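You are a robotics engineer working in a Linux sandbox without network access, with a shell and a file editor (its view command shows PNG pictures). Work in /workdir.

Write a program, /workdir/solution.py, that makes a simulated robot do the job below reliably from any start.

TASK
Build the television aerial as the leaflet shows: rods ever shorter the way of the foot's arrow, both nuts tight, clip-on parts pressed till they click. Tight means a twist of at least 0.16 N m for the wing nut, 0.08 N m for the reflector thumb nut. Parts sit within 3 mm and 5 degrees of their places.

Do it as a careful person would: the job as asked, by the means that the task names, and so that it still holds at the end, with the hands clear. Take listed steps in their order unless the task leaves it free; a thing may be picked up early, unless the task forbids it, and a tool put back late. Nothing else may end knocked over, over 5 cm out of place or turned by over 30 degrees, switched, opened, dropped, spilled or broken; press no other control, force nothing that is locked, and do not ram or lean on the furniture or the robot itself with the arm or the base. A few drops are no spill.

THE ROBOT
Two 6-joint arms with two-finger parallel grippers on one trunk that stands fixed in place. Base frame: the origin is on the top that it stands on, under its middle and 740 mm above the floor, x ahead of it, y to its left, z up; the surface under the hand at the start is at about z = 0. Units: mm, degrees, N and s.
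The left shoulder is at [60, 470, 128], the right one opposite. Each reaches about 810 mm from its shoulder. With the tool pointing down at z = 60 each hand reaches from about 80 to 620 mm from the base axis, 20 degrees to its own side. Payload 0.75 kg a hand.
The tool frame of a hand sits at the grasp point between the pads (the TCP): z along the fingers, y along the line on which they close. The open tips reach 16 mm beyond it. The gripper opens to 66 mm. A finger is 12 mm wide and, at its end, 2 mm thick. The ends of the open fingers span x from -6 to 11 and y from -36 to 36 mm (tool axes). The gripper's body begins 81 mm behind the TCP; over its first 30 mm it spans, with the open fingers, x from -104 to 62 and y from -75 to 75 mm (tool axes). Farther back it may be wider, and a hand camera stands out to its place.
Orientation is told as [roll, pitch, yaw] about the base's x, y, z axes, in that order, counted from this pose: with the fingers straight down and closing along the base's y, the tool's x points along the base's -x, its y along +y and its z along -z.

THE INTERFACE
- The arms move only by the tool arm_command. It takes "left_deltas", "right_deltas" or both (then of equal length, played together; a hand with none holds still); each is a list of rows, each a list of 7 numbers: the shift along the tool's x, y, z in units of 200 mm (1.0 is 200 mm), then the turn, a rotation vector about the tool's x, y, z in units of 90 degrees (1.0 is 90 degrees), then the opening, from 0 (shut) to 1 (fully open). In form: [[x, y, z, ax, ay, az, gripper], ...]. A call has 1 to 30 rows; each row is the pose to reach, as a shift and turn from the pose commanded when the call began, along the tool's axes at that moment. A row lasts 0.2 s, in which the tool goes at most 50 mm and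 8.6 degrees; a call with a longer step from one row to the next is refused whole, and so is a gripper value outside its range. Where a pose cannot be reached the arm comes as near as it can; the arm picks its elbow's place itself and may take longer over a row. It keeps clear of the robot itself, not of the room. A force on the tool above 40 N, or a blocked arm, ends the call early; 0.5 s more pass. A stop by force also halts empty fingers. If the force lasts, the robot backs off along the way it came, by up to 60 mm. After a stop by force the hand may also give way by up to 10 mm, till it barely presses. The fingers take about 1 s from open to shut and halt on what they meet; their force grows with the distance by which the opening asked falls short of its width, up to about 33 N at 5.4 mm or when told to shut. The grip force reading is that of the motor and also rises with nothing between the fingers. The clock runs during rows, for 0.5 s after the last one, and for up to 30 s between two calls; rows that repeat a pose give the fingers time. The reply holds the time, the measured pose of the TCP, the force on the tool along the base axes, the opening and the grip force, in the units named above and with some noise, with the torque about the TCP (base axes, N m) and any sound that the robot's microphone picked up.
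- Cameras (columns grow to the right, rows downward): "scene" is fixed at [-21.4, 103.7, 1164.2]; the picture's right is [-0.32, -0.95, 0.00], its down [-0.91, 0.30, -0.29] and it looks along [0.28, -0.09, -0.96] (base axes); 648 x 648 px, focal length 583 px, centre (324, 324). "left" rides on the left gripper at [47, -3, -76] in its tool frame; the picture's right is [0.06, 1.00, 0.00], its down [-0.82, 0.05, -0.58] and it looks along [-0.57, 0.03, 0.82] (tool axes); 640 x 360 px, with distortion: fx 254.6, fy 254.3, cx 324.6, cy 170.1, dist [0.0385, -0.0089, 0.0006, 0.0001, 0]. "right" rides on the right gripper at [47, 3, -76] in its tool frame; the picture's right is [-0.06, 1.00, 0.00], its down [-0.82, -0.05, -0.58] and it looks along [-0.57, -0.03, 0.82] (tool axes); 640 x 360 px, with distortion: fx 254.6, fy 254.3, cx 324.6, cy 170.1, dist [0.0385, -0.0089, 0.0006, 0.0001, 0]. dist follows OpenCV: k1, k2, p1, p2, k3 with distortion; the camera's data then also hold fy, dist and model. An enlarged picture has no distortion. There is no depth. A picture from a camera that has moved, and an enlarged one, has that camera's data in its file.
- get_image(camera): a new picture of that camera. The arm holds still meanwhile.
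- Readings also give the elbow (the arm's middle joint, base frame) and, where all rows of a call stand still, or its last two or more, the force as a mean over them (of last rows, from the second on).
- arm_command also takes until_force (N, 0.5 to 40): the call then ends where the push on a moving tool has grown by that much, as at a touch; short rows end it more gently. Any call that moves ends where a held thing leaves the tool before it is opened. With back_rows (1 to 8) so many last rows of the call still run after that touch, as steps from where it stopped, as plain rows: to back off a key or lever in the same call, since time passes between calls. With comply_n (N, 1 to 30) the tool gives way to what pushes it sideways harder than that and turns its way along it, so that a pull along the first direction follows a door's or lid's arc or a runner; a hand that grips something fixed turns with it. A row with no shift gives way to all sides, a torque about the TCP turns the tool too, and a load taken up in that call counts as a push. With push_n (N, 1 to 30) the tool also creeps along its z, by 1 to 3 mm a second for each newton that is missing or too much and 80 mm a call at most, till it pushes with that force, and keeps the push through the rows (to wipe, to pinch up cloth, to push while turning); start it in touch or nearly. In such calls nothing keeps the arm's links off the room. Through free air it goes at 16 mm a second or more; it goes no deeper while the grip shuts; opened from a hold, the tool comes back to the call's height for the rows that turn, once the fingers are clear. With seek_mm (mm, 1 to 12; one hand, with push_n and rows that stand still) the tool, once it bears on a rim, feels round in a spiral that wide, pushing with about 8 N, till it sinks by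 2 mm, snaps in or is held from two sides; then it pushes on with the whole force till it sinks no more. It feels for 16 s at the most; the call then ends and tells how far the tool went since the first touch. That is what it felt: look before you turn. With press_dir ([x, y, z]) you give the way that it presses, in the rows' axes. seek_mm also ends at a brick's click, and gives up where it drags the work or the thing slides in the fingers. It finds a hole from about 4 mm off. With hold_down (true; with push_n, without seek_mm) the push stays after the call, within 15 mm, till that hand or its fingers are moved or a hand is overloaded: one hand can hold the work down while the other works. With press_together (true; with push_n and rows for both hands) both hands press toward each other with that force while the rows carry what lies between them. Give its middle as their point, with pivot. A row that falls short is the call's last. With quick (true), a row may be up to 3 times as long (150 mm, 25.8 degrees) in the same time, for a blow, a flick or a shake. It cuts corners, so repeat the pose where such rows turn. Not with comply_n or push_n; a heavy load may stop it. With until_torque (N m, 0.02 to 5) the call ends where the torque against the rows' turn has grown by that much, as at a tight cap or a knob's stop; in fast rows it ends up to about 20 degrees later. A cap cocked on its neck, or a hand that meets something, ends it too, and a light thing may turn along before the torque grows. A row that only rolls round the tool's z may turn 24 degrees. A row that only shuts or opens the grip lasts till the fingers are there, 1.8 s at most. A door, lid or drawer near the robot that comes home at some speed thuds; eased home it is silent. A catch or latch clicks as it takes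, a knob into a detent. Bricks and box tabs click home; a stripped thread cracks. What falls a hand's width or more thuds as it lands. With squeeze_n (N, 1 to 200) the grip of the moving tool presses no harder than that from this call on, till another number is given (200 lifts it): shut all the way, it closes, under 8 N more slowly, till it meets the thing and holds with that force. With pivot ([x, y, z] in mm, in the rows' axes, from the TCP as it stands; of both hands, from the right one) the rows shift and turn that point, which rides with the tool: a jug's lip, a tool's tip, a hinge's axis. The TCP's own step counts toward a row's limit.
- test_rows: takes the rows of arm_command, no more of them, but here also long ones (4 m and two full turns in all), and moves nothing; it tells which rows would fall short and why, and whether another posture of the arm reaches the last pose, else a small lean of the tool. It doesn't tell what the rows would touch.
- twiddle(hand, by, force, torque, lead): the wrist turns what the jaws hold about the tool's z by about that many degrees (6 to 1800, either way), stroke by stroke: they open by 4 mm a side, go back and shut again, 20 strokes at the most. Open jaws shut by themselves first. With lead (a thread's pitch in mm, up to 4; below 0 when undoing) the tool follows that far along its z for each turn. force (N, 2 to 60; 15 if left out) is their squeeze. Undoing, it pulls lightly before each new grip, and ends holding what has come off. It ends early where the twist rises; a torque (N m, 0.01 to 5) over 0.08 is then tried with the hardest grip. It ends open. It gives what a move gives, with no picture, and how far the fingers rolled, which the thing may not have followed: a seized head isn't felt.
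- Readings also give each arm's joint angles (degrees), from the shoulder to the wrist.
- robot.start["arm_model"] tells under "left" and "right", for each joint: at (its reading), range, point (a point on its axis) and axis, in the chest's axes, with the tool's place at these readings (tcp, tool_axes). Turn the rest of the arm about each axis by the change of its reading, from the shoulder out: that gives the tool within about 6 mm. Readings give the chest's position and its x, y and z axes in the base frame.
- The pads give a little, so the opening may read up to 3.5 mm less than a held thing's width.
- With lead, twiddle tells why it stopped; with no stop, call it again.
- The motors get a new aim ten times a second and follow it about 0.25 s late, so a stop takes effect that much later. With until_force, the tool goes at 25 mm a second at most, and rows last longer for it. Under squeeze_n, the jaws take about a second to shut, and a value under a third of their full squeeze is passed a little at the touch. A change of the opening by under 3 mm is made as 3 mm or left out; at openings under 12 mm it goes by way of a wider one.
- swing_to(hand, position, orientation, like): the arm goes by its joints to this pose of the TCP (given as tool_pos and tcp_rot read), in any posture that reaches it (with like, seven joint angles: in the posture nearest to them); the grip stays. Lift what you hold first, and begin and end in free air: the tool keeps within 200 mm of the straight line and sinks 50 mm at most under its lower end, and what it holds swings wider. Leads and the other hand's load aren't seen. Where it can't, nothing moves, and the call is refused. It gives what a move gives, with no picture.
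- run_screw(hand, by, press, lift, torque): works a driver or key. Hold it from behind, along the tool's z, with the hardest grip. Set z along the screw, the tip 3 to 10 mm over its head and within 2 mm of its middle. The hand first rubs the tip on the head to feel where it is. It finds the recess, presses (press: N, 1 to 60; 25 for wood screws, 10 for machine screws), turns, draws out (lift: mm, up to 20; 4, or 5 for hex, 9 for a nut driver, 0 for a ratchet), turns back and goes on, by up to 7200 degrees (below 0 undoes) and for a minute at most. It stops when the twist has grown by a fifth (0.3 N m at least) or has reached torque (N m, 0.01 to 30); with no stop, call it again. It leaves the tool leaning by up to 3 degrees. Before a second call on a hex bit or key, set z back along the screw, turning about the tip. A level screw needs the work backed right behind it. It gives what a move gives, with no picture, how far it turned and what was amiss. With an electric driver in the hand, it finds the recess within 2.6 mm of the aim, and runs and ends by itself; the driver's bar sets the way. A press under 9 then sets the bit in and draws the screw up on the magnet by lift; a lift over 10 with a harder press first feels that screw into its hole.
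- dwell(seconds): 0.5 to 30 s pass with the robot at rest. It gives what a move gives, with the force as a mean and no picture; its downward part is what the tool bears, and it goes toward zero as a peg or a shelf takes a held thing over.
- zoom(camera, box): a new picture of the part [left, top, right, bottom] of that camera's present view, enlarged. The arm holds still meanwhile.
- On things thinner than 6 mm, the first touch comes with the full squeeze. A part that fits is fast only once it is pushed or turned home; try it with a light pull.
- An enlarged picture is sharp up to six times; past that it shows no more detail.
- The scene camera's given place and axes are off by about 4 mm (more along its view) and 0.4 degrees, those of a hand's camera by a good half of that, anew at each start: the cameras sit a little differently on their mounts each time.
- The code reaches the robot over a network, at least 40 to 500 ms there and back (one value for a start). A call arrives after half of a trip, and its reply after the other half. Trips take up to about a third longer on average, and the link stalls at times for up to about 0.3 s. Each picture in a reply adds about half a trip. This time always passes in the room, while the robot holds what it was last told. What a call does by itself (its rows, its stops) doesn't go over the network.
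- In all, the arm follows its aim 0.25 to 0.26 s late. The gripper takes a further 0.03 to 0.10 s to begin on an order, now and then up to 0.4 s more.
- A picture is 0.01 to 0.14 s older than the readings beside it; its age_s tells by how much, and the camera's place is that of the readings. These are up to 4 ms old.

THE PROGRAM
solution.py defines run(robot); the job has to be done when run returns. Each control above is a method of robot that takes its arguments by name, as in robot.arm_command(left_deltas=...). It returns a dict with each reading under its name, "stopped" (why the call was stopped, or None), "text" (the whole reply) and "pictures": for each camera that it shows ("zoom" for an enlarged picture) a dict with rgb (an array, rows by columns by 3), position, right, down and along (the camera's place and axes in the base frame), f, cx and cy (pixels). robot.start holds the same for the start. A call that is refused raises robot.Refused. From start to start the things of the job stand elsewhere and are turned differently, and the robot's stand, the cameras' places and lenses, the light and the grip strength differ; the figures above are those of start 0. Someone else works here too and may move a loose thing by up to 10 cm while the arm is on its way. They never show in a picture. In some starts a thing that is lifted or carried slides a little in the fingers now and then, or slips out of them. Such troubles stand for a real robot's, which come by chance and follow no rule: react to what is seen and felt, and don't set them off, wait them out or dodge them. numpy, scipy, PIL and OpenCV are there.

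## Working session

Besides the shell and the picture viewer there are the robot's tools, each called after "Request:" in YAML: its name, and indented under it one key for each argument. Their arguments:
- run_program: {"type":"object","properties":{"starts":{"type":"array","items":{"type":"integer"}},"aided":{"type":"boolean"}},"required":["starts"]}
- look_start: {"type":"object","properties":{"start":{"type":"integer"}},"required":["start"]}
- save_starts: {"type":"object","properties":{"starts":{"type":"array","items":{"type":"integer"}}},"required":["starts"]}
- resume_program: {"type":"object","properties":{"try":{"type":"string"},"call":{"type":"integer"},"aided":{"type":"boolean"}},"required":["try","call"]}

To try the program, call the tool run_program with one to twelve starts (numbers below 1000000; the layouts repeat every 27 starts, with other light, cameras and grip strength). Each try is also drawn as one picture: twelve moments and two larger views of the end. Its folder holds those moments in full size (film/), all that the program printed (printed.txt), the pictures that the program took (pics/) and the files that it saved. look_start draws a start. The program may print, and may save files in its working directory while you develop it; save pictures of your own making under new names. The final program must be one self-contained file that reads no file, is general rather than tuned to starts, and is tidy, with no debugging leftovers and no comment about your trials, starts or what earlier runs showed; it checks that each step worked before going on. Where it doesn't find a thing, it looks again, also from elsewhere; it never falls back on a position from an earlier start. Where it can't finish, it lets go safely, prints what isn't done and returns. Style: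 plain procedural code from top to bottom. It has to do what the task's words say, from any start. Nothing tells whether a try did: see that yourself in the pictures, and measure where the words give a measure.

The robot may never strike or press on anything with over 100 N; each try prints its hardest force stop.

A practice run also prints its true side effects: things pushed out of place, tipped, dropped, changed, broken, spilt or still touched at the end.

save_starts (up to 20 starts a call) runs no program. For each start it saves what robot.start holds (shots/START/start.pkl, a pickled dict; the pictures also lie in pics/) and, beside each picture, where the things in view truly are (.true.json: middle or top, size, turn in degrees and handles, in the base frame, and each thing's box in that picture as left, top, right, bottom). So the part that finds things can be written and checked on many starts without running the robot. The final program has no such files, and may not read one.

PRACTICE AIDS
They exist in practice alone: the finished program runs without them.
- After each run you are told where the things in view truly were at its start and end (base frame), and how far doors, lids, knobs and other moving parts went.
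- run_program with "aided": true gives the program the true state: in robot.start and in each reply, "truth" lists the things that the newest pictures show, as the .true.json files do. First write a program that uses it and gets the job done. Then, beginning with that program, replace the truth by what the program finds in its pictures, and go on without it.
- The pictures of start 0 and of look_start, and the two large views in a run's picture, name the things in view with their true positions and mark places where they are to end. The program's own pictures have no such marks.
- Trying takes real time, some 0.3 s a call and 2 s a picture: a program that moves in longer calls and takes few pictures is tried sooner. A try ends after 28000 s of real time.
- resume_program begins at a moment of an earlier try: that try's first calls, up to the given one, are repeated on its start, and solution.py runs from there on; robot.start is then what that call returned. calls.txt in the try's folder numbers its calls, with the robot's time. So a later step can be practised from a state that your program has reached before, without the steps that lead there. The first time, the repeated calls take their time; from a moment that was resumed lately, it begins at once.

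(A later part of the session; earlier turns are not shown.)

```bash
cd /workdir && cat src/85_measure.py src/88_handle.py
```

```text
# ---------------------------------------------------------------- measuring from close by

def shows(view, body):
    local = apply(inv(view["camera"]["T"]), middle(body))
    off = np.abs(project(view, local) - view["size"] / 2) - view["size"] / 2
    return local[2] < body["shape"]["radius"] or off.max() * local[2] < 1.3 * body["shape"]["radius"] * view["f"]


def unknowns(cameras, bodies, loose):
    """The poses that a fit to these cameras' views may change, and what is known of them beforehand."""
    held, nodes, ties = [arm["held"] for arm in ARM.values()], [], []
    for hand, camera in cameras.items():
        arm = ARM[hand]
        nodes.append(camera)
        ties.append(tie(None, camera, 1.5, 0.4, modelled_pose(hand, arm["q"], arm["model"]) @ arm["mount"]))
        if arm["held"]:
            pads = {"T": camera["T"] @ inv(arm["mount"]) @ pose(PAD)}
            nodes += [pads, WORLD[arm["held"]]]
            ties += [tie(camera, pads, (2, 0.5, 2), (2, 6, 2)), tie(pads, nodes[-1], 0.01, 0.01)]
    for name, body in WORLD.items():
        if name == loose:
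            ties.append(tie(WORLD[STEPS[name][0]], body, 3, (4, 4, 15), body["seat"]) if name in FITTED else resting_tie(name))
        elif name == "foot":
            ties.append(tie(None, body, (1.0, 1.0, 0.02), (0.02, 0.02, 0.5)))
        elif name in FITTED:
            ties.append(tie(WORLD[STEPS[name][0]], body, 0.3, 1.0 if name == "mast" else 0.6, body["seat"]))
        elif name not in held and any(body is b for b in bodies):
            ties.append(tie(None, body, 0.8, min(2, 50 / body["shape"]["radius"])))
        else:
            continue
        nodes.append(body)
    return nodes, ties


def supports(matches, cameras, subjects):
    """How well each camera's views bear out each list of bodies that they show."""
    groups = [[m for m in matches if m["view"]["camera"] is camera and any(m["body"] is body for body in bodies)]
              for camera in cameras for bodies in subjects]
    return [support(group) for group in groups if sum(len(m["weight"]) for m in group) > 50] or [0.0]


def observe(views, loose=None, search=0.0):
    """Corrects the hands' poses and grips by the views, and the pose of one loose part; with both hands' views, the aerial's too.

    The last view of each hand is a wide one. Gives the weakest support of these things."""
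    cameras = {view["camera"]["hand"]: view["camera"] for view in views}
    wide = list({view["camera"]["hand"]: view for view in views}.values())
    bodies = [body for body in WORLD.values() if any(shows(view, body) for view in views)]
    subjects = [[WORLD[name]] for name in (loose, *(ARM[hand]["held"] for hand in cameras)) if name]
    subjects += [[WORLD[name] for name in FITTED if name != loose]] * (len(cameras) == 2)
    nodes, ties = unknowns(cameras, bodies, loose)
    starts, results = [dict(node) for node in nodes], []
    for stages in ([(views, search)], [(wide, 4), (views, 1.5)], [(views, 0 if search else 3)], [(wide, 12), (views, 3)]):
        for node, start in zip(nodes, starts):
            node["T"] = start["T"]
        for some, reach in stages:
            _, matches = fit(some, bodies, nodes, ties, WORLD.values(), reach, rounds=(12, 7, 4, 3), most=500)
        shares = supports(matches, cameras.values(), subjects)
        results.append((np.mean(shares) + 0.5 * support(matches), min(shares), [dict(node) for node in nodes]))
        if min(shares) > 0.7:
            break
    _, weakest, ends = max(results, key=lambda result: result[0])
    for node, start, end in zip(nodes, starts, ends):
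        node.update(end)
        if "shape" in node and not any(node is body for group in subjects for body in group):
            node["T"] = start["T"]
    for hand, camera in cameras.items():
        arm = ARM[hand]
        tool = camera["T"] @ inv(arm["mount"])
        arm["trim"] = tool @ inv(modelled_pose(hand, arm["q"], arm["model"]))
        if arm["held"]:
            arm["grip"] = inv(tool) @ WORLD[arm["held"]]["T"]
        update_pose(hand)
        if weakest < 0.5 and not arm["held"]:
            POOR_EYES.append(camera["T"][:3, 3])
    return weakest


def resting_tie(name):
    """A part that lies nearly flat on one level lies quite flat there."""
    body = WORLD[name]
    T, upward = body["T"], np.argmax(np.abs(body["T"][2, :3]))
    axis, points = T[:3, upward] * np.sign(T[2, upward]), apply(T, body["shape"]["probes"])
    ground = support_height(points[points[:, 2] < points[:, 2].min() + 9])
    if name == "mast" or axis[2] < np.cos(np.radians(8 if body["shape"]["radius"] < 60 else 2)) or np.ptp(ground) > 1:
        return rest_tie(body)
    flat = pose(middle(body), rot(np.cross(axis, EZ), np.degrees(np.arccos(min(axis[2], 1))))) @ pose(-middle(body)) @ T
    rise = ground[0] - lowest(body_at(flat, body["shape"]))
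    up = np.arange(3) == upward
    return tie(None, body, np.where(up, 0.4, 6), np.where(up, 10, 0.5), shifted(flat, rise * EZ)) if abs(rise) < 3 else rest_tie(body)


def part_views(camera, body):
    """Enlarged views that cover the part, and last a wide one."""
    shape = body["shape"]
    length = shape["high"] - shape["low"]
    count = int(length.max() / 110) + 1
    steps = (np.arange(count) - (count - 1) / 2)[:, None] * np.eye(3)[np.argmax(length)] * length.max() / count
    size = np.linalg.norm(length) + 25 if count == 1 else 130
    aims = [aim for aim in apply(body["T"], shape["centre"] + steps) if unit(apply(inv(camera["T"]), aim))[2] > 0.62]
    return [hand_view(camera, aim, size) for aim in aims] + [hand_view(camera, middle(body), max(260, 2.3 * shape["radius"]))]


def like_before(name, T, before):
    """Of the poses in which the part looks as at T, the nearest to the one before; a round one has its x axis level."""
    turn = 180 if name == "wing nut" else STEPS[name][2] if name in STEPS else 360
    if name in ROUND:
        x = np.cross(T[:3, 2], EZ) if abs(T[2, 2]) < 0.9 else before[:3, 0]
        T = frame(T[:3, 3], np.cross(T[:3, 2], x), T[:3, 2])
    return min((T @ pose(R=rot(EZ, angle)) for angle in range(0, 360, max(turn, 180))), key=lambda twin: gap(twin, before)[1])


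def face(name):
    """Brings a free hand's camera to where it sees a loose part well. Gives that hand, or None."""
    body = WORLD[name]
    aim, far = middle(body), 170 + 0.45 * body["shape"]["radius"]
    points = apply(body["T"], body["shape"]["probes"][::1 + len(body["shape"]["probes"]) // 50])
    for distances, elevations, margin in (((far, far + 50), (65, 50), 30), ((far - 35, far + 20, far + 110), (85, 68, 50, 35), 14)):
        for hand in sorted(HANDS, key=lambda hand: np.linalg.norm(aim - SHOULDER[hand])):
            if go_and_look(hand, aim, distances, elevations, points, margin):
                return hand
    return None


def inspect(name):
    """Looks from close by at where a loose part is thought to lie. Tells whether it may be there."""
    body, known, hand = WORLD[name], standing(name), face(name)
    if hand is None:
        return True
    aim, before, views = middle(body), body["T"], part_views(hand_camera(hand), body)
    whole, small = views[0] if len(views) == 2 else views[-1], body["shape"]["radius"] < 50
    observe(views, name, search=4)
    if name == "boom":
        body["T"] = best_twin(views[:-1], body, known)
        observe(views, name)
    if name != "boom" or body["support"] < 0.6:
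        first, found = dict(body), recognise([whole], name, [(whole, apply(before, LOOKS[name][1]))], known, also=[before, body["T"]])
        body["T"] = found["T"]
        observe(views, name)
        if first["support"] > body["support"] + 0.12:
            body.update(first)
        if body["support"] < (0.64 if small else 0.5) or found["colour"] < 0.3 < found["shown"]:
            del WORLD[name]
            look_for([dict(views[-1], area=(aim - 170, aim + 170))], [name])
            return False
    body["T"] = like_before(name, body["T"], before)
    return True


def search(name):
    """Looks for a part all over the bench: with the fixed camera, and then with the hands'."""
    for hand in HANDS:
        rest(hand)
    look_for([dict(scene_view(), area=(BENCH.min(0), BENCH.max(0)))], [name])
    aims = [np.array([x, y, 10.0]) for x in (60, 230, 400) for y in range(-680, 600, 170)]
    while aims and name not in WORLD:
        aim = aims.pop(0)
        hand = "left" if aim[1] > 0 else "right"
        if go_and_look(hand, aim, (250, 320), (75, 55)):
            look_for([dict(hand_view(hand_camera(hand), aim, 260), area=(aim - 200, aim + 200))], [name])


def follow_aerial(view):
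    """Finds what has been built again, as one rigid thing that may have been pushed along the bench."""
    parts, foot, results = [WORLD[name] for name in FITTED], WORLD["foot"], []
    before = foot["T"]
    for yaw, search in ((0, 0), (0, 30), (-5, 30), (5, 30), (-10, 30), (10, 30)):
        foot["T"] = before @ pose(R=rot(EZ, yaw))
        for name in FITTED[1:]:
            WORLD[name]["T"] = WORLD[STEPS[name][0]]["T"] @ WORLD[name]["seat"]
        ties = [tie(None, foot, (30, 30, 0.02), (0.02, 0.02, 8))] + [tie(foot, part, 0.05, 0.05) for part in parts[1:]]
        fit([view], parts, parts if search else [], ties, WORLD.values(), search, rounds=(9, 6, 3) if search else (3,))
        share = sum(part["matched"] * part["seen"] for part in parts) / (1 + sum(part["seen"] for part in parts))
        results.append((share - 0.1 * bool(search), [part["T"] for part in parts]))
    for part, T in zip(parts, max(results, key=lambda result: result[0])[1]):
        part["T"] = T


def take_stock():
    """Checks with the fixed camera that all things lie as they are thought to, and looks for those that do not."""
    for hand in HANDS:
        rest(hand)
    view, doubtful = dict(scene_view(), area=(BENCH.min(0), BENCH.max(0))), {}
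    follow_aerial(view)
    for name in [name for name in STEPS if name in WORLD and "seat" not in WORLD[name]]:
        body = judge([view], name, WORLD[name]["T"], standing(name))
        if body["shown"] > 0.6 and body["edges"] + 0.5 * body["colour"] < 0.75:
            doubtful[name] = WORLD.pop(name)
    look_for([view], missing())
    WORLD.update({**doubtful, **WORLD})


def locate(name):
    """Makes sure of how a loose part lies now, unless it has just been measured on the aerial."""
    if "seat" in WORLD.get(name, ()):
        return
    for _ in range(8):
        if name not in WORLD:
            search(name)
        if name not in WORLD:
            break
        place = middle(WORLD[name])
        if inspect(name):
            return
        REJECTED.append((name, place))
    REJECTED.clear()
    if not found_on_aerial(name):
        raise Trouble(f"the {name} is not to be found")


def station(hand, aim, subjects, coming=()):
    """Takes the free hand to where its camera sees the subjects round the aim well, and from aside of the other one."""
    obstacles = [*WORLD.values(), *fixtures(), *arm_bodies(OTHER[hand]), *coming]
    screens = [*WORLD.values(), *arm_bodies(OTHER[hand])]
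    other = unit((ARM[OTHER[hand]]["T"] @ ARM[OTHER[hand]]["mount"])[:3, 3] * [1, 1, 0] - aim * [1, 1, 0])
    groups = [apply(body["T"], body["shape"]["probes"]) for body in subjects]
    groups = [points[np.argsort(np.linalg.norm(points - aim, axis=1))[:90:2]] for points in groups]
    worth, ranked = {}, []
    for order, T in enumerate(viewpoints(hand, aim, (180, 230, 290), (15, 28, 42))):
        eye = (T @ ARM[hand]["mount"])[:3, 3]
        key = tuple(np.round(eye))
        if key not in worth:
            seen = min(in_sight(eye, points, screens).mean() for points in groups)
            aside = 1 - (unit((eye - aim) * [1, 1, 0]) @ other) ** 2
            busy = hidden(np.array([aim + 3 * (aim - eye)]), aim, WORLD["leaflet"], 0)[0]
            worth[key] = ((0.05 + seen) * (0.4 + aside) * (1.4 - unit(eye - aim)[2]) / (100 + np.linalg.norm(eye - aim))
                          * 0.6 ** busy * 0.4 ** letdowns(eye))
        ranked.append((worth[key] / (1 + order / 1000), T))
    ranked.sort(key=lambda entry: -entry[0])
    travel_to_any(hand, (T for _, T in ranked if hand_fits(hand, T, FULL_WIDTH, obstacles, 25, 25)))


def close_views(aim):
    return [hand_view(camera, aim, size) for camera in map(hand_camera, HANDS) for size in (60, 210)]


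# ---------------------------------------------------------------- taking, putting down and fitting

def pad_point(hand):
    return apply(ARM[hand]["T"], PAD)


def grips(hand):
    """Whether the fingers are as far apart as the part is wide."""
    return -4.5 < ARM[hand]["width"] - ARM[hand]["hold"]["width"] < 3


def check_grip(hand):
    if not grips(hand):
        raise Trouble(f"the {ARM[hand]['held']} is not in the fingers")


def pick_up(name, stop):
    hold, body, opening = stop["hold"], WORLD[name], stop["opening"]
    hand, before = hold["hand"], body["T"]
    arm, above = ARM[hand], drawn_back(before @ hold["T"])
    wide = FULL_WIDTH if hand_fits(hand, above, FULL_WIDTH, standing() + fixtures(), 8) else opening
    set_fingers(hand, min(wide, arm["opening"]))
    travel(hand, above)
    set_fingers(hand, wide)
    body.pop("seat", None)
    observe(part_views(hand_camera(hand), body), name, search=4)
    if body["support"] < 0.5 or gap(before, body["T"])[0] > 10:
        body["T"] = before
        raise Trouble(f"the {name} does not lie as it did")
    body["T"] = like_before(name, body["T"], before)
    if clearance(finger_bodies(body["T"] @ hold["T"], opening - 2), standing(name), 0) < -1:
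        raise Trouble(f"there is no room for the fingers at the {name}")
    set_fingers(hand, opening)
    arm.update(taken=dict(stop, T=body["T"]), hold=hold, among=opening)
    tool = body["T"] @ hold["T"]
    settle(hand, tool @ pose(-16 * EZ), (2.0, 1.5, 4.0))
    if np.abs(settle(hand, tool, (1.5, 1.5, 1.1), free=False)).max() > 2.8:
        raise Trouble(f"the fingers do not get to the {name}")
    set_fingers(hand, 0, squeeze_n=SOFT.get(name, 200))
    arm.update(held=name, grip=inv(hold["T"]))
    body.pop("group", None)
    check_grip(hand)
    move(hand, shifted(tool, stop["out"]), 4.0)
    check_grip(hand)
    camera = hand_camera(hand)
    observe([hand_view(camera, pad_point(hand), size) for size in (60, 220)], search=3)


def farthest_move(hand, shift, pace):
    """Shifts the hand by as much of this as it can reach."""
    ends = [shifted(ARM[hand]["T"], share * shift) for share in np.linspace(1, 0, 9)]
    move(hand, next((T for T in ends if joint_room(joints_for(hand, T)) > -2), ends[-1]), pace)


def let_go(hand, opening):
    """Opens the fingers and draws the hand back along them."""
    arm = ARM[hand]
    arm["held"] = None
    set_fingers(hand, opening, squeeze_n=200)
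    arm["among"] = None
    ends = [arm["T"] @ pose(-back * EZ) for back in (45, 35, 28)]
    end = next((T for T in ends if hand_fits(hand, T, opening, standing() + fixtures(), 4)), drawn_back(arm["T"]))
    farthest_move(hand, end[:3, 3] - arm["T"][:3, 3], 5.0)


def put_down(hand, stop):
    arm, name = ARM[hand], ARM[hand]["held"]
    tool = stop["T"] @ stop["hold"]["T"]
    tool = shifted(tool, EZ * (lowest(body_at(stop["T"], SHAPES[name])) - lowest(body_at(tool @ arm["grip"], SHAPES[name]))))
    travel(hand, shifted(tool, stop["out"]))
    check_grip(hand)
    move(hand, shifted(tool, -1.5 * EZ), 2.5, free=False)
    WORLD[name]["T"] = stop["T"]
    let_go(hand, stop["opening"])


def fetch(name, fitting, waiting=()):
    """Takes the part, by way of the bench if need be, till it can be brought where it is to go. Gives the stop there.

    Parts that are in its way are put aside first; the waiting ones are those that it is itself in the way of."""
    for _ in range(9):
        locate(name)
        blocking = in_the_way(name, waiting) if len(waiting) < 3 else []
        if blocking:
            put_aside(blocking[0], (*waiting, name))
            continue
        leg = plan(name, fitting)
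        if leg is None:
            raise Trouble(f"there is no way to take the {name}")
        SHUNNED[name] += [leg["index"] - leg["index"] % len(LEANS) + (leg["index"] + k) % len(LEANS) for k in (-1, 0, 1)]
        pick_up(name, leg["from"])
        if leg["last"]:
            return leg["to"]
        put_down(leg["to"]["hold"]["hand"], leg["to"])
        del SHUNNED[name][-3:]
    raise Trouble(f"the {name} does not come to lie as it should")


def put_aside(name, waiting=()):
    stop = fetch(name, False, waiting)
    put_down(stop["hold"]["hand"], stop)
    del SHUNNED[name][-3:]
    locate(name)


def empty_hand(hand):
    """After trouble: puts back what is still held, and takes the fingers out from among things."""
    arm, name = ARM[hand], ARM[hand]["held"]
    if name and grips(hand) and not posture_is_free(hand, arm["q"], 4):
        farthest_move(hand, 35 * EZ, 4.0)
    if name and grips(hand):
        put_down(hand, arm["taken"])
    elif name or arm["among"]:
        let_go(hand, max(arm["among"], arm["width"] + 4))
        if name:
            WORLD[name]["T"] = laid_down(WORLD[name]["T"], SHAPES[name], middle(WORLD[name]) + EZ)


def over_place(hand, turn, height):
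    """The tool's pose that has the held part so high over its place."""
    arm = ARM[hand]
    return place_of(arm["held"], turn) @ pose(height * EZ) @ inv(arm["grip"])


def offset(name, turn):
    """Where the part is, as seen from its place."""
    return inv(place_of(name, turn)) @ WORLD[name]["T"]


def beside_place(hand, turn):
    """A pose of the tool a little over and beside the place, from which its camera sees where the part is to go."""
    arm, name = ARM[hand], ARM[hand]["held"]
    parent, _, _, entry = STEPS[name]
    aim, points = apply(place_of(name), entry * EZ), apply(WORLD[parent]["T"], SHAPES[parent]["probes"])
    points = points[np.argsort(np.linalg.norm(points - aim, axis=1))[:120:2]]
    over, obstacles, options = over_place(hand, turn, entry + 14), standing() + fixtures(), []
    for mm, angle in [(0, 0), *itertools.product((14, 26), range(0, 360, 45))]:
        T = shifted(over, mm * rot(EZ, angle) @ EX)
        load = [body_at(T @ arm["grip"], SHAPES[name])]
        if hand_fits(hand, T, arm["width"], obstacles, 7, 9) and clearance(load, obstacles, 7) >= 7:
            options.append((seen_share(hand, T, arm["width"], points, load + [WORLD[n] for n in FITTED]) - mm / 250, T))
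    return max(options, key=lambda option: option[0], default=(0, over))[1]


def watch(hand, turn):
    """Takes the other hand to where it sees the held part and its place."""
    name = ARM[hand]["held"]
    parent, _, _, entry = STEPS[name]
    seated = over_place(hand, turn, 0)
    coming = finger_bodies(seated, FULL_WIDTH) + [body_at(seated, PALM), body_at(place_of(name, turn), SHAPES[name])]
    station(OTHER[hand], apply(place_of(name), entry * EZ), [WORLD[name], WORLD[parent]], coming)


def take_aim(hand, turn):
    """Measures with both cameras how the held part stands to its place, and brings it over that."""
    name = ARM[hand]["held"]
    entry = STEPS[name][3]
    for _ in range(5):
        before, aim = ARM[hand]["grip"], (apply(place_of(name), entry * EZ) + apply(WORLD[name]["T"], (entry - 14) * EZ)) / 2
        if observe(close_views(aim), search=5) < 0.5:
            watch(hand, turn)
        elif max(gap(before, ARM[hand]["grip"])) < 2.5:
            break
    else:
        raise Trouble(f"the {name} and its place are not to be made out")
    settle(hand, over_place(hand, turn, entry + 9), (1.5, 1.5, 4))
    check_grip(hand)


def lower_into_place(hand, turn, enough):
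    """Lowers the part gently till it is no more than so high over its place, lifting it a little where it catches."""
    name, caught, aside = ARM[hand]["held"], 0, np.zeros(3)
    height = entry = STEPS[name][3]
    take_aim(hand, turn)
    while caught < 16:
        move(hand, shifted(over_place(hand, turn, max(height - 7, enough - 6)), aside), 1.5, free=False)
        check_grip(hand)
        if not enough <= offset(name, turn)[2, 3] <= height - 2.5:
            observe(close_views(apply(place_of(name), entry * EZ)), search=3)
        reached = offset(name, turn)[2, 3]
        if reached < enough:
            return
        if reached > height - 2.5:
            caught += 1
            aside = 0.1 * caught * rot(EZ, 137.5 * caught) @ EX
            if caught % 4 == 0 and reached > entry - 4:
                move(hand, over_place(hand, turn, entry + 14), 4.0)
                move(hand, beside_place(hand, turn), 4.0)
                take_aim(hand, turn)
            else:
                move(hand, shifted(over_place(hand, turn, reached + 4), aside), 3.0)
        height = min(reached, height)
    raise Trouble(f"the {name} does not go into its place")
```

```bash
cd /workdir && cat src/89_fasten.py
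```

```text
# ---------------------------------------------------------------- pressing home and screwing down

CLICKING = ("mast", "dipole", "lid", "cap", *RODS)
NUTS = {"wing nut": 0.8, "thumb nut": 0.7}   # the pitch of each one's thread
# For turning a nut or pushing on a part: how high over its place the fingertips start, and how far apart they are.
TOUCHES = {"wing nut": (3.5, 46), "thumb nut": (6.5, 23), "mast": (101, 24), "boom": (4, 56), "dipole": (12, 4),
           "lid": (8, 26), "cap": (23, 4), **{colour: (18, 4) for colour in RODS}}


def bearing(hand, newtons):
    """What to add to the joints' command so that the fingertips bear straight down with that force."""
    poses = pose_for(hand, ARM[hand]["q"] + np.vstack([np.zeros(6), np.eye(6)]))
    heights = poses[:, 2] @ np.r_[PAD, 1]
    return newtons * (heights[0] - heights[1:]) * np.degrees(np.degrees(0.001)) / STIFFNESS


def clicks_due(name):
    """How many clicks are still to come in this step: its part's own, and one for each part that has popped off."""
    return (name in CLICKING) + RIG["heard"].count("pop") - RIG["heard"].count("snap")


def press(hand, name):
    """Bears down ever harder till there is a click, and eases off to a light touch, lest the part be pulled off again.

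    With the part in the fingers it stops short of the force limit, and of pushing them down along the part."""
    arm, due, top = ARM[hand], clicks_due(name), pad_point(hand)[2]
    touching = command_for(hand, arm["q"], np.tanh(30 * bearing(hand, 1)))
    for newtons in range(6, 31 if arm["held"] else 39, 4):
        if clicks_due(name) < due or arm["held"] and (np.linalg.norm(arm["force"]) > 29 or top - pad_point(hand)[2] > 8):
            break
        play(hand, [touching + bearing(hand, newtons + rise) for rise in (-2, 0, 0)])
    arm["goal"] = arm["q"]
    play(hand, list(np.linspace(arm["sent"], touching, 4)[1:]))


def swivelled(hand, q, degrees, point):
    """The posture with the hand rolled clockwise, in which the wrist keeps a point of the tool where it is at q."""
    rolled = q + np.eye(6)[5] * SIDE[hand] * degrees
    at = pose_for(hand, np.vstack([q, rolled, rolled + np.eye(6)[3:5]]))[:, :3] @ np.r_[point, 1]
    rolled[3:5] += np.linalg.lstsq((at[2:] - at[1]).T, at[0] - at[1])[0]
    return rolled


def swivel(hand, degrees, point):
    """Rolls the hand about a point between its pads; shoulder and elbow stay as they are."""
    arm = ARM[hand]
    postures = [swivelled(hand, arm["goal"], angle, point) for angle in np.linspace(0, degrees, int(abs(degrees) / 16) + 2)[1:]]
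    ahead, arm["goal"] = arm["sent"] - arm["goal"], postures[-1]
    play(hand, [q + ahead for q in postures], quick=True)


def touching_poses(name, stroke):
    """Hands and poses of the tool over a fitted part's place from which it can roll through the stroke, the best first."""
    height, opening = TOUCHES[name]
    place, obstacles, any_way = place_of(name), standing(name) + fixtures(), name in ROUND or opening < 10
    wings = np.degrees(rotvec(inv(place) @ WORLD[name]["T"])[2]) if name in NUTS else 90
    yaws = range(0, 360, 15) if any_way else wings + np.array([0, 180, -12, 12, 168, 192])
    leans = [(0, 0), *itertools.product(range(4, 25 if any_way else 9, 4), range(0, 360, 30))]
    holds = np.array([pose(height * EZ, rot(rot(EZ, azimuth) @ EX, lean) @ rot(EZ, yaw) @ FINGERS_DOWN) @ pose(-PAD)
                      for lean, azimuth in leans for yaw in yaws])
    rolls = pose(PAD) @ joint_turn(2, np.linspace(0, stroke, 7)) @ pose(-PAD)
    strokes = holds[:, None] @ rolls
    slant = np.degrees(np.arccos(-holds[:, 2, 2])) + 100 * np.abs(strokes[:, :, 2, 1]).max(1)
    options = []
    for hand in HANDS:
        qs = joints_for(hand, place @ strokes)
        room = np.minimum(joint_room(qs).min(1), joint_room(joints_for(hand, drawn_back(place @ holds))))
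        for i in np.flatnonzero((room > 0.5) & (np.abs(qs[:, -1, 5] - qs[:, 0, 5]) < stroke + 30)):
            options.append((slant[i] + np.maximum(12 - room[i], 0) + np.linalg.norm(pad_point(hand) - place[:3, 3]) / 15, hand, i))
    for _, hand, i in sorted(options):
        if all(hand_fits(hand, place @ T, opening, obstacles, 1.0, 3) for T in strokes[i, [0, 6, 3, 1, 5, 2, 4]]):
            yield hand, holds[i]


def reach_part(name, stroke):
    """Brings a hand's fingertips round a nut or over a part, while the other hand watches. Gives that hand, or None."""
    height, opening = TOUCHES[name]
    for hand, hold in itertools.islice(touching_poses(name, stroke), 8):
        set_fingers(hand, min(max(opening, 23), ARM[hand]["opening"]))
        if try_travel(hand, drawn_back(place_of(name) @ hold), 100):
            aim, tool = apply(place_of(name), height * EZ), place_of(name) @ hold
            set_fingers(hand, max(opening, 23))
            ARM[hand]["among"] = opening
            coming = finger_bodies(tool, FULL_WIDTH) + [body_at(tool, TURNING_PALM)]
            station(OTHER[hand], aim, [WORLD[name], WORLD[STEPS[name][0]]], coming)
            observe(close_views(aim), search=4)
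            set_fingers(hand, opening)
            settle(hand, place_of(name) @ hold, (2, 2, 1.5) if name in NUTS else (1.3, 1.3, 3))
            return hand
    return None


def seat_height(name):
    return WORLD[name]["seat"][2, 3] - STEPS[name][1][2]


def turn_nut(name, degrees, stroke, pace, squeeze, firm):
    """Turns a nut stroke by stroke, by so many degrees or till the twist has been firm in two grips out of three.

    Gives the twist in N m that it has borne in two of the last grips."""
    hand, point, angle, peaks = reach_part(name, stroke), PAD - 4 * EZ, 0, [0, 0, 0]
    if hand is None:
        raise Trouble(f"no hand can turn the {name}")
    arm, body, opening = ARM[hand], WORLD[name], TOUCHES[name][1]
    while degrees > 0 and np.median(peaks[-3:]) < firm:
        set_fingers(hand, opening, squeeze_n=200)
        if angle > stroke - 24:
            swivel(hand, -angle, point)
            angle = 0
        if np.abs(settle(hand, pose_for(hand, arm["goal"]), (2.5, 2.5, 1.7))).max() > 2.8:
            break
        set_fingers(hand, 0, squeeze_n=squeeze)
        peaks.append(0)
        while angle < stroke and peaks[-1] < firm and 8 < arm["width"] < 19:
            step = min(pace if peaks[-2] < firm else 12, stroke - angle)
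            swivel(hand, step, point)
            angle, degrees, peaks[-1] = angle + step, degrees - step, max(peaks[-1], -arm["torque"] @ arm["T"][:3, 2])
            height = max(seat_height(name) - NUTS[name] * step / 360, 0)
            body["seat"] = pose(STEPS[name][1] + height * EZ, body["seat"][:3, :3] @ rot(EZ, -step))
        if not 8 < arm["width"] < 19:
            break
    let_go(hand, opening)
    return sorted(peaks[-6:])[-2]


def best_start(name, views, starts, mm, degrees):
    """Fits a part that is on the aerial from each of these poses on, and keeps the one that the views bear out best."""
    body, results = WORLD[name], []
    for start in starts:
        body["T"] = start
        fit(views, [body], [body], [tie(None, body, mm, degrees)], WORLD.values(), rounds=(10, 6, 4), most=120)
        results.append(dict(body))
    body.update(max(results, key=lambda result: result["support"] * min(result["seen"] / 60, 1)))


def measure_seat(name, astray):
    """Measures how a part that has been put on stands to its place; one that may be astray is sought further round it."""
    body, parent = WORLD[name], WORLD[STEPS[name][0]]
    views = close_views(apply(place_of(name), STEPS[name][3] * EZ))
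    body["T"] = parent["T"] @ body["seat"]
    observe(views, name, search=4)
    seated, yaws = parent["T"] @ pose(STEPS[name][1], body["seat"][:3, :3]), range(0, 180, 15) if name == "wing nut" else [0]
    starts = [body["T"]] + [seated @ pose(height * EZ, rot(EZ, yaw)) for yaw in yaws for height in (0, 2.5, 5)]
    best_start(name, views, starts, 1.2, (2, 2, 8))
    if astray and body["support"] < 0.7:
        dice, tilt = np.random.default_rng(len(POOR_EYES)), min(12, 400 / body["shape"]["radius"])
        starts = [body["T"]] + [seated @ pose((x, 0, 1)) for x in range(-36, 37, 2)]
        starts += [seated @ pose(dice.uniform(0, STEPS[name][3] + 2) * EZ) @ small_pose(
            dice.normal(size=6) * [3, 3, 0, tilt, tilt, 60 if name == "wing nut" else tilt]) for _ in range(60)]
        best_start(name, views, starts, 6, 15)
    body["seat"] = inv(parent["T"]) @ body["T"]
    observe(views, name)
    body["seat"] = inv(parent["T"]) @ body["T"]
    return inv(place_of(name)) @ like_before(name, body["T"], place_of(name))


def look_again_at(name):
    for hand in HANDS:
        station(hand, apply(place_of(name), STEPS[name][3] * EZ), [WORLD[name], WORLD[STEPS[name][0]]])
    return measure_seat(name, True)


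def found_on_aerial(name):
    """Looks for a lost part round its place on the aerial."""
    if STEPS[name][0] not in FITTED:
        return False
    WORLD[name] = body_at(place_of(name), SHAPES[name], seat=pose(STEPS[name][1]))
    FITTED.append(name)
    try:
        look_again_at(name)
    finally:
        FITTED.remove(name)
        body = WORLD.pop(name)
    if body["support"] > 0.55:
        WORLD[name] = body
    return name in WORLD


def sits_well(name, error, highest):
    body, askew = WORLD[name], np.degrees(np.linalg.norm(rotvec(error)[:2 if STEPS[name][2] < 180 else 3]))
    return body["support"] > 0.55 and np.hypot(*error[:2, 3]) < 2.4 and error[2, 3] < highest and askew < 4 + 50 / body["shape"]["radius"]


def check_seat(name, highest):
    """Gives how high a part sits over its place. If that is too high, or it is askew or gone, it counts as loose again."""
    body, seat = WORLD[name], WORLD[name]["seat"]
    error = measure_seat(name, False)
    if not sits_well(name, error, highest):
        body["seat"] = seat
        take_stock()
        error = look_again_at(name)
    if sits_well(name, error, highest):
        return error[2, 3]
    FITTED.remove(name)
    if body["support"] <= 0.55:
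        WORLD[name] = body_at(laid_down(body["T"], body["shape"], middle(body) + EZ), body["shape"])
    raise Trouble(f"the {name} does not sit in its place")


def tighten(name):
    """The thumb nut is run down in long, light strokes that lean past the reflector, and then made tight in short ones."""
    entry, height = STEPS[name][3], seat_height(name)
    if name == "wing nut":
        tight = turn_nut(name, 3600, 180, 45, 200, 0.36) > 0.3
    else:
        if height > 0.7:
            turn_nut(name, 360 * (height + 0.3) / NUTS[name], 80, 80, 12, np.inf)
            height = check_seat(name, entry + 1)
        tight = height < 1.0 and turn_nut(name, 360, 24, 24, 200, 0.18) > 0.15
    if check_seat(name, entry + 1) > 1.0 or not tight:
        raise Trouble(f"the {name} is not tight")


def press_home(name):
    """While a click is due, pushes from above on the step's part, and then on those that may have popped off."""
    for part in [name, name] + FITTED[-2::-1] * ("pop" in RIG["heard"]):
        if clicks_due(name) > 0 and part in TOUCHES and part not in NUTS and (hand := reach_part(part, 0)):
            move(hand, shifted(pose_for(hand, ARM[hand]["goal"]), -8 * EZ), 1.5, free=False)
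            press(hand, name)
            let_go(hand, TOUCHES[part][1])
            set_fingers(hand, max(TOUCHES[part][1], 23))
    if name in CLICKING and RIG["heard"].rfind("snap") <= RIG["heard"].rfind("pop"):
        FITTED.remove(name)
        raise Trouble(f"the {name} does not click")


def fit_part(name):
    stop = fetch(name, True)
    hand, entry = stop["hold"]["hand"], STEPS[name][3]
    turn = round(np.degrees(rotvec(inv(place_of(name)) @ stop["T"])[2]) / 30) * 30
    travel(hand, beside_place(hand, turn))
    check_grip(hand)
    watch(hand, turn)
    lower_into_place(hand, turn, entry - 0.75 if name in NUTS else 4.0)
    if name in CLICKING and name not in SOFT:
        press(hand, name)
    height = offset(name, turn)[2, 3] if name in NUTS else 0
    FITTED.append(name)
    WORLD[name].update(seat=pose(STEPS[name][1] + height * EZ, rot(EZ, turn if name in ("boom", "wing nut") else 0)), group="aerial")
    let_go(hand, stop["opening"])
    check_seat(name, entry + 1 if name in NUTS else 4.0 if name in CLICKING else 2.0)
```

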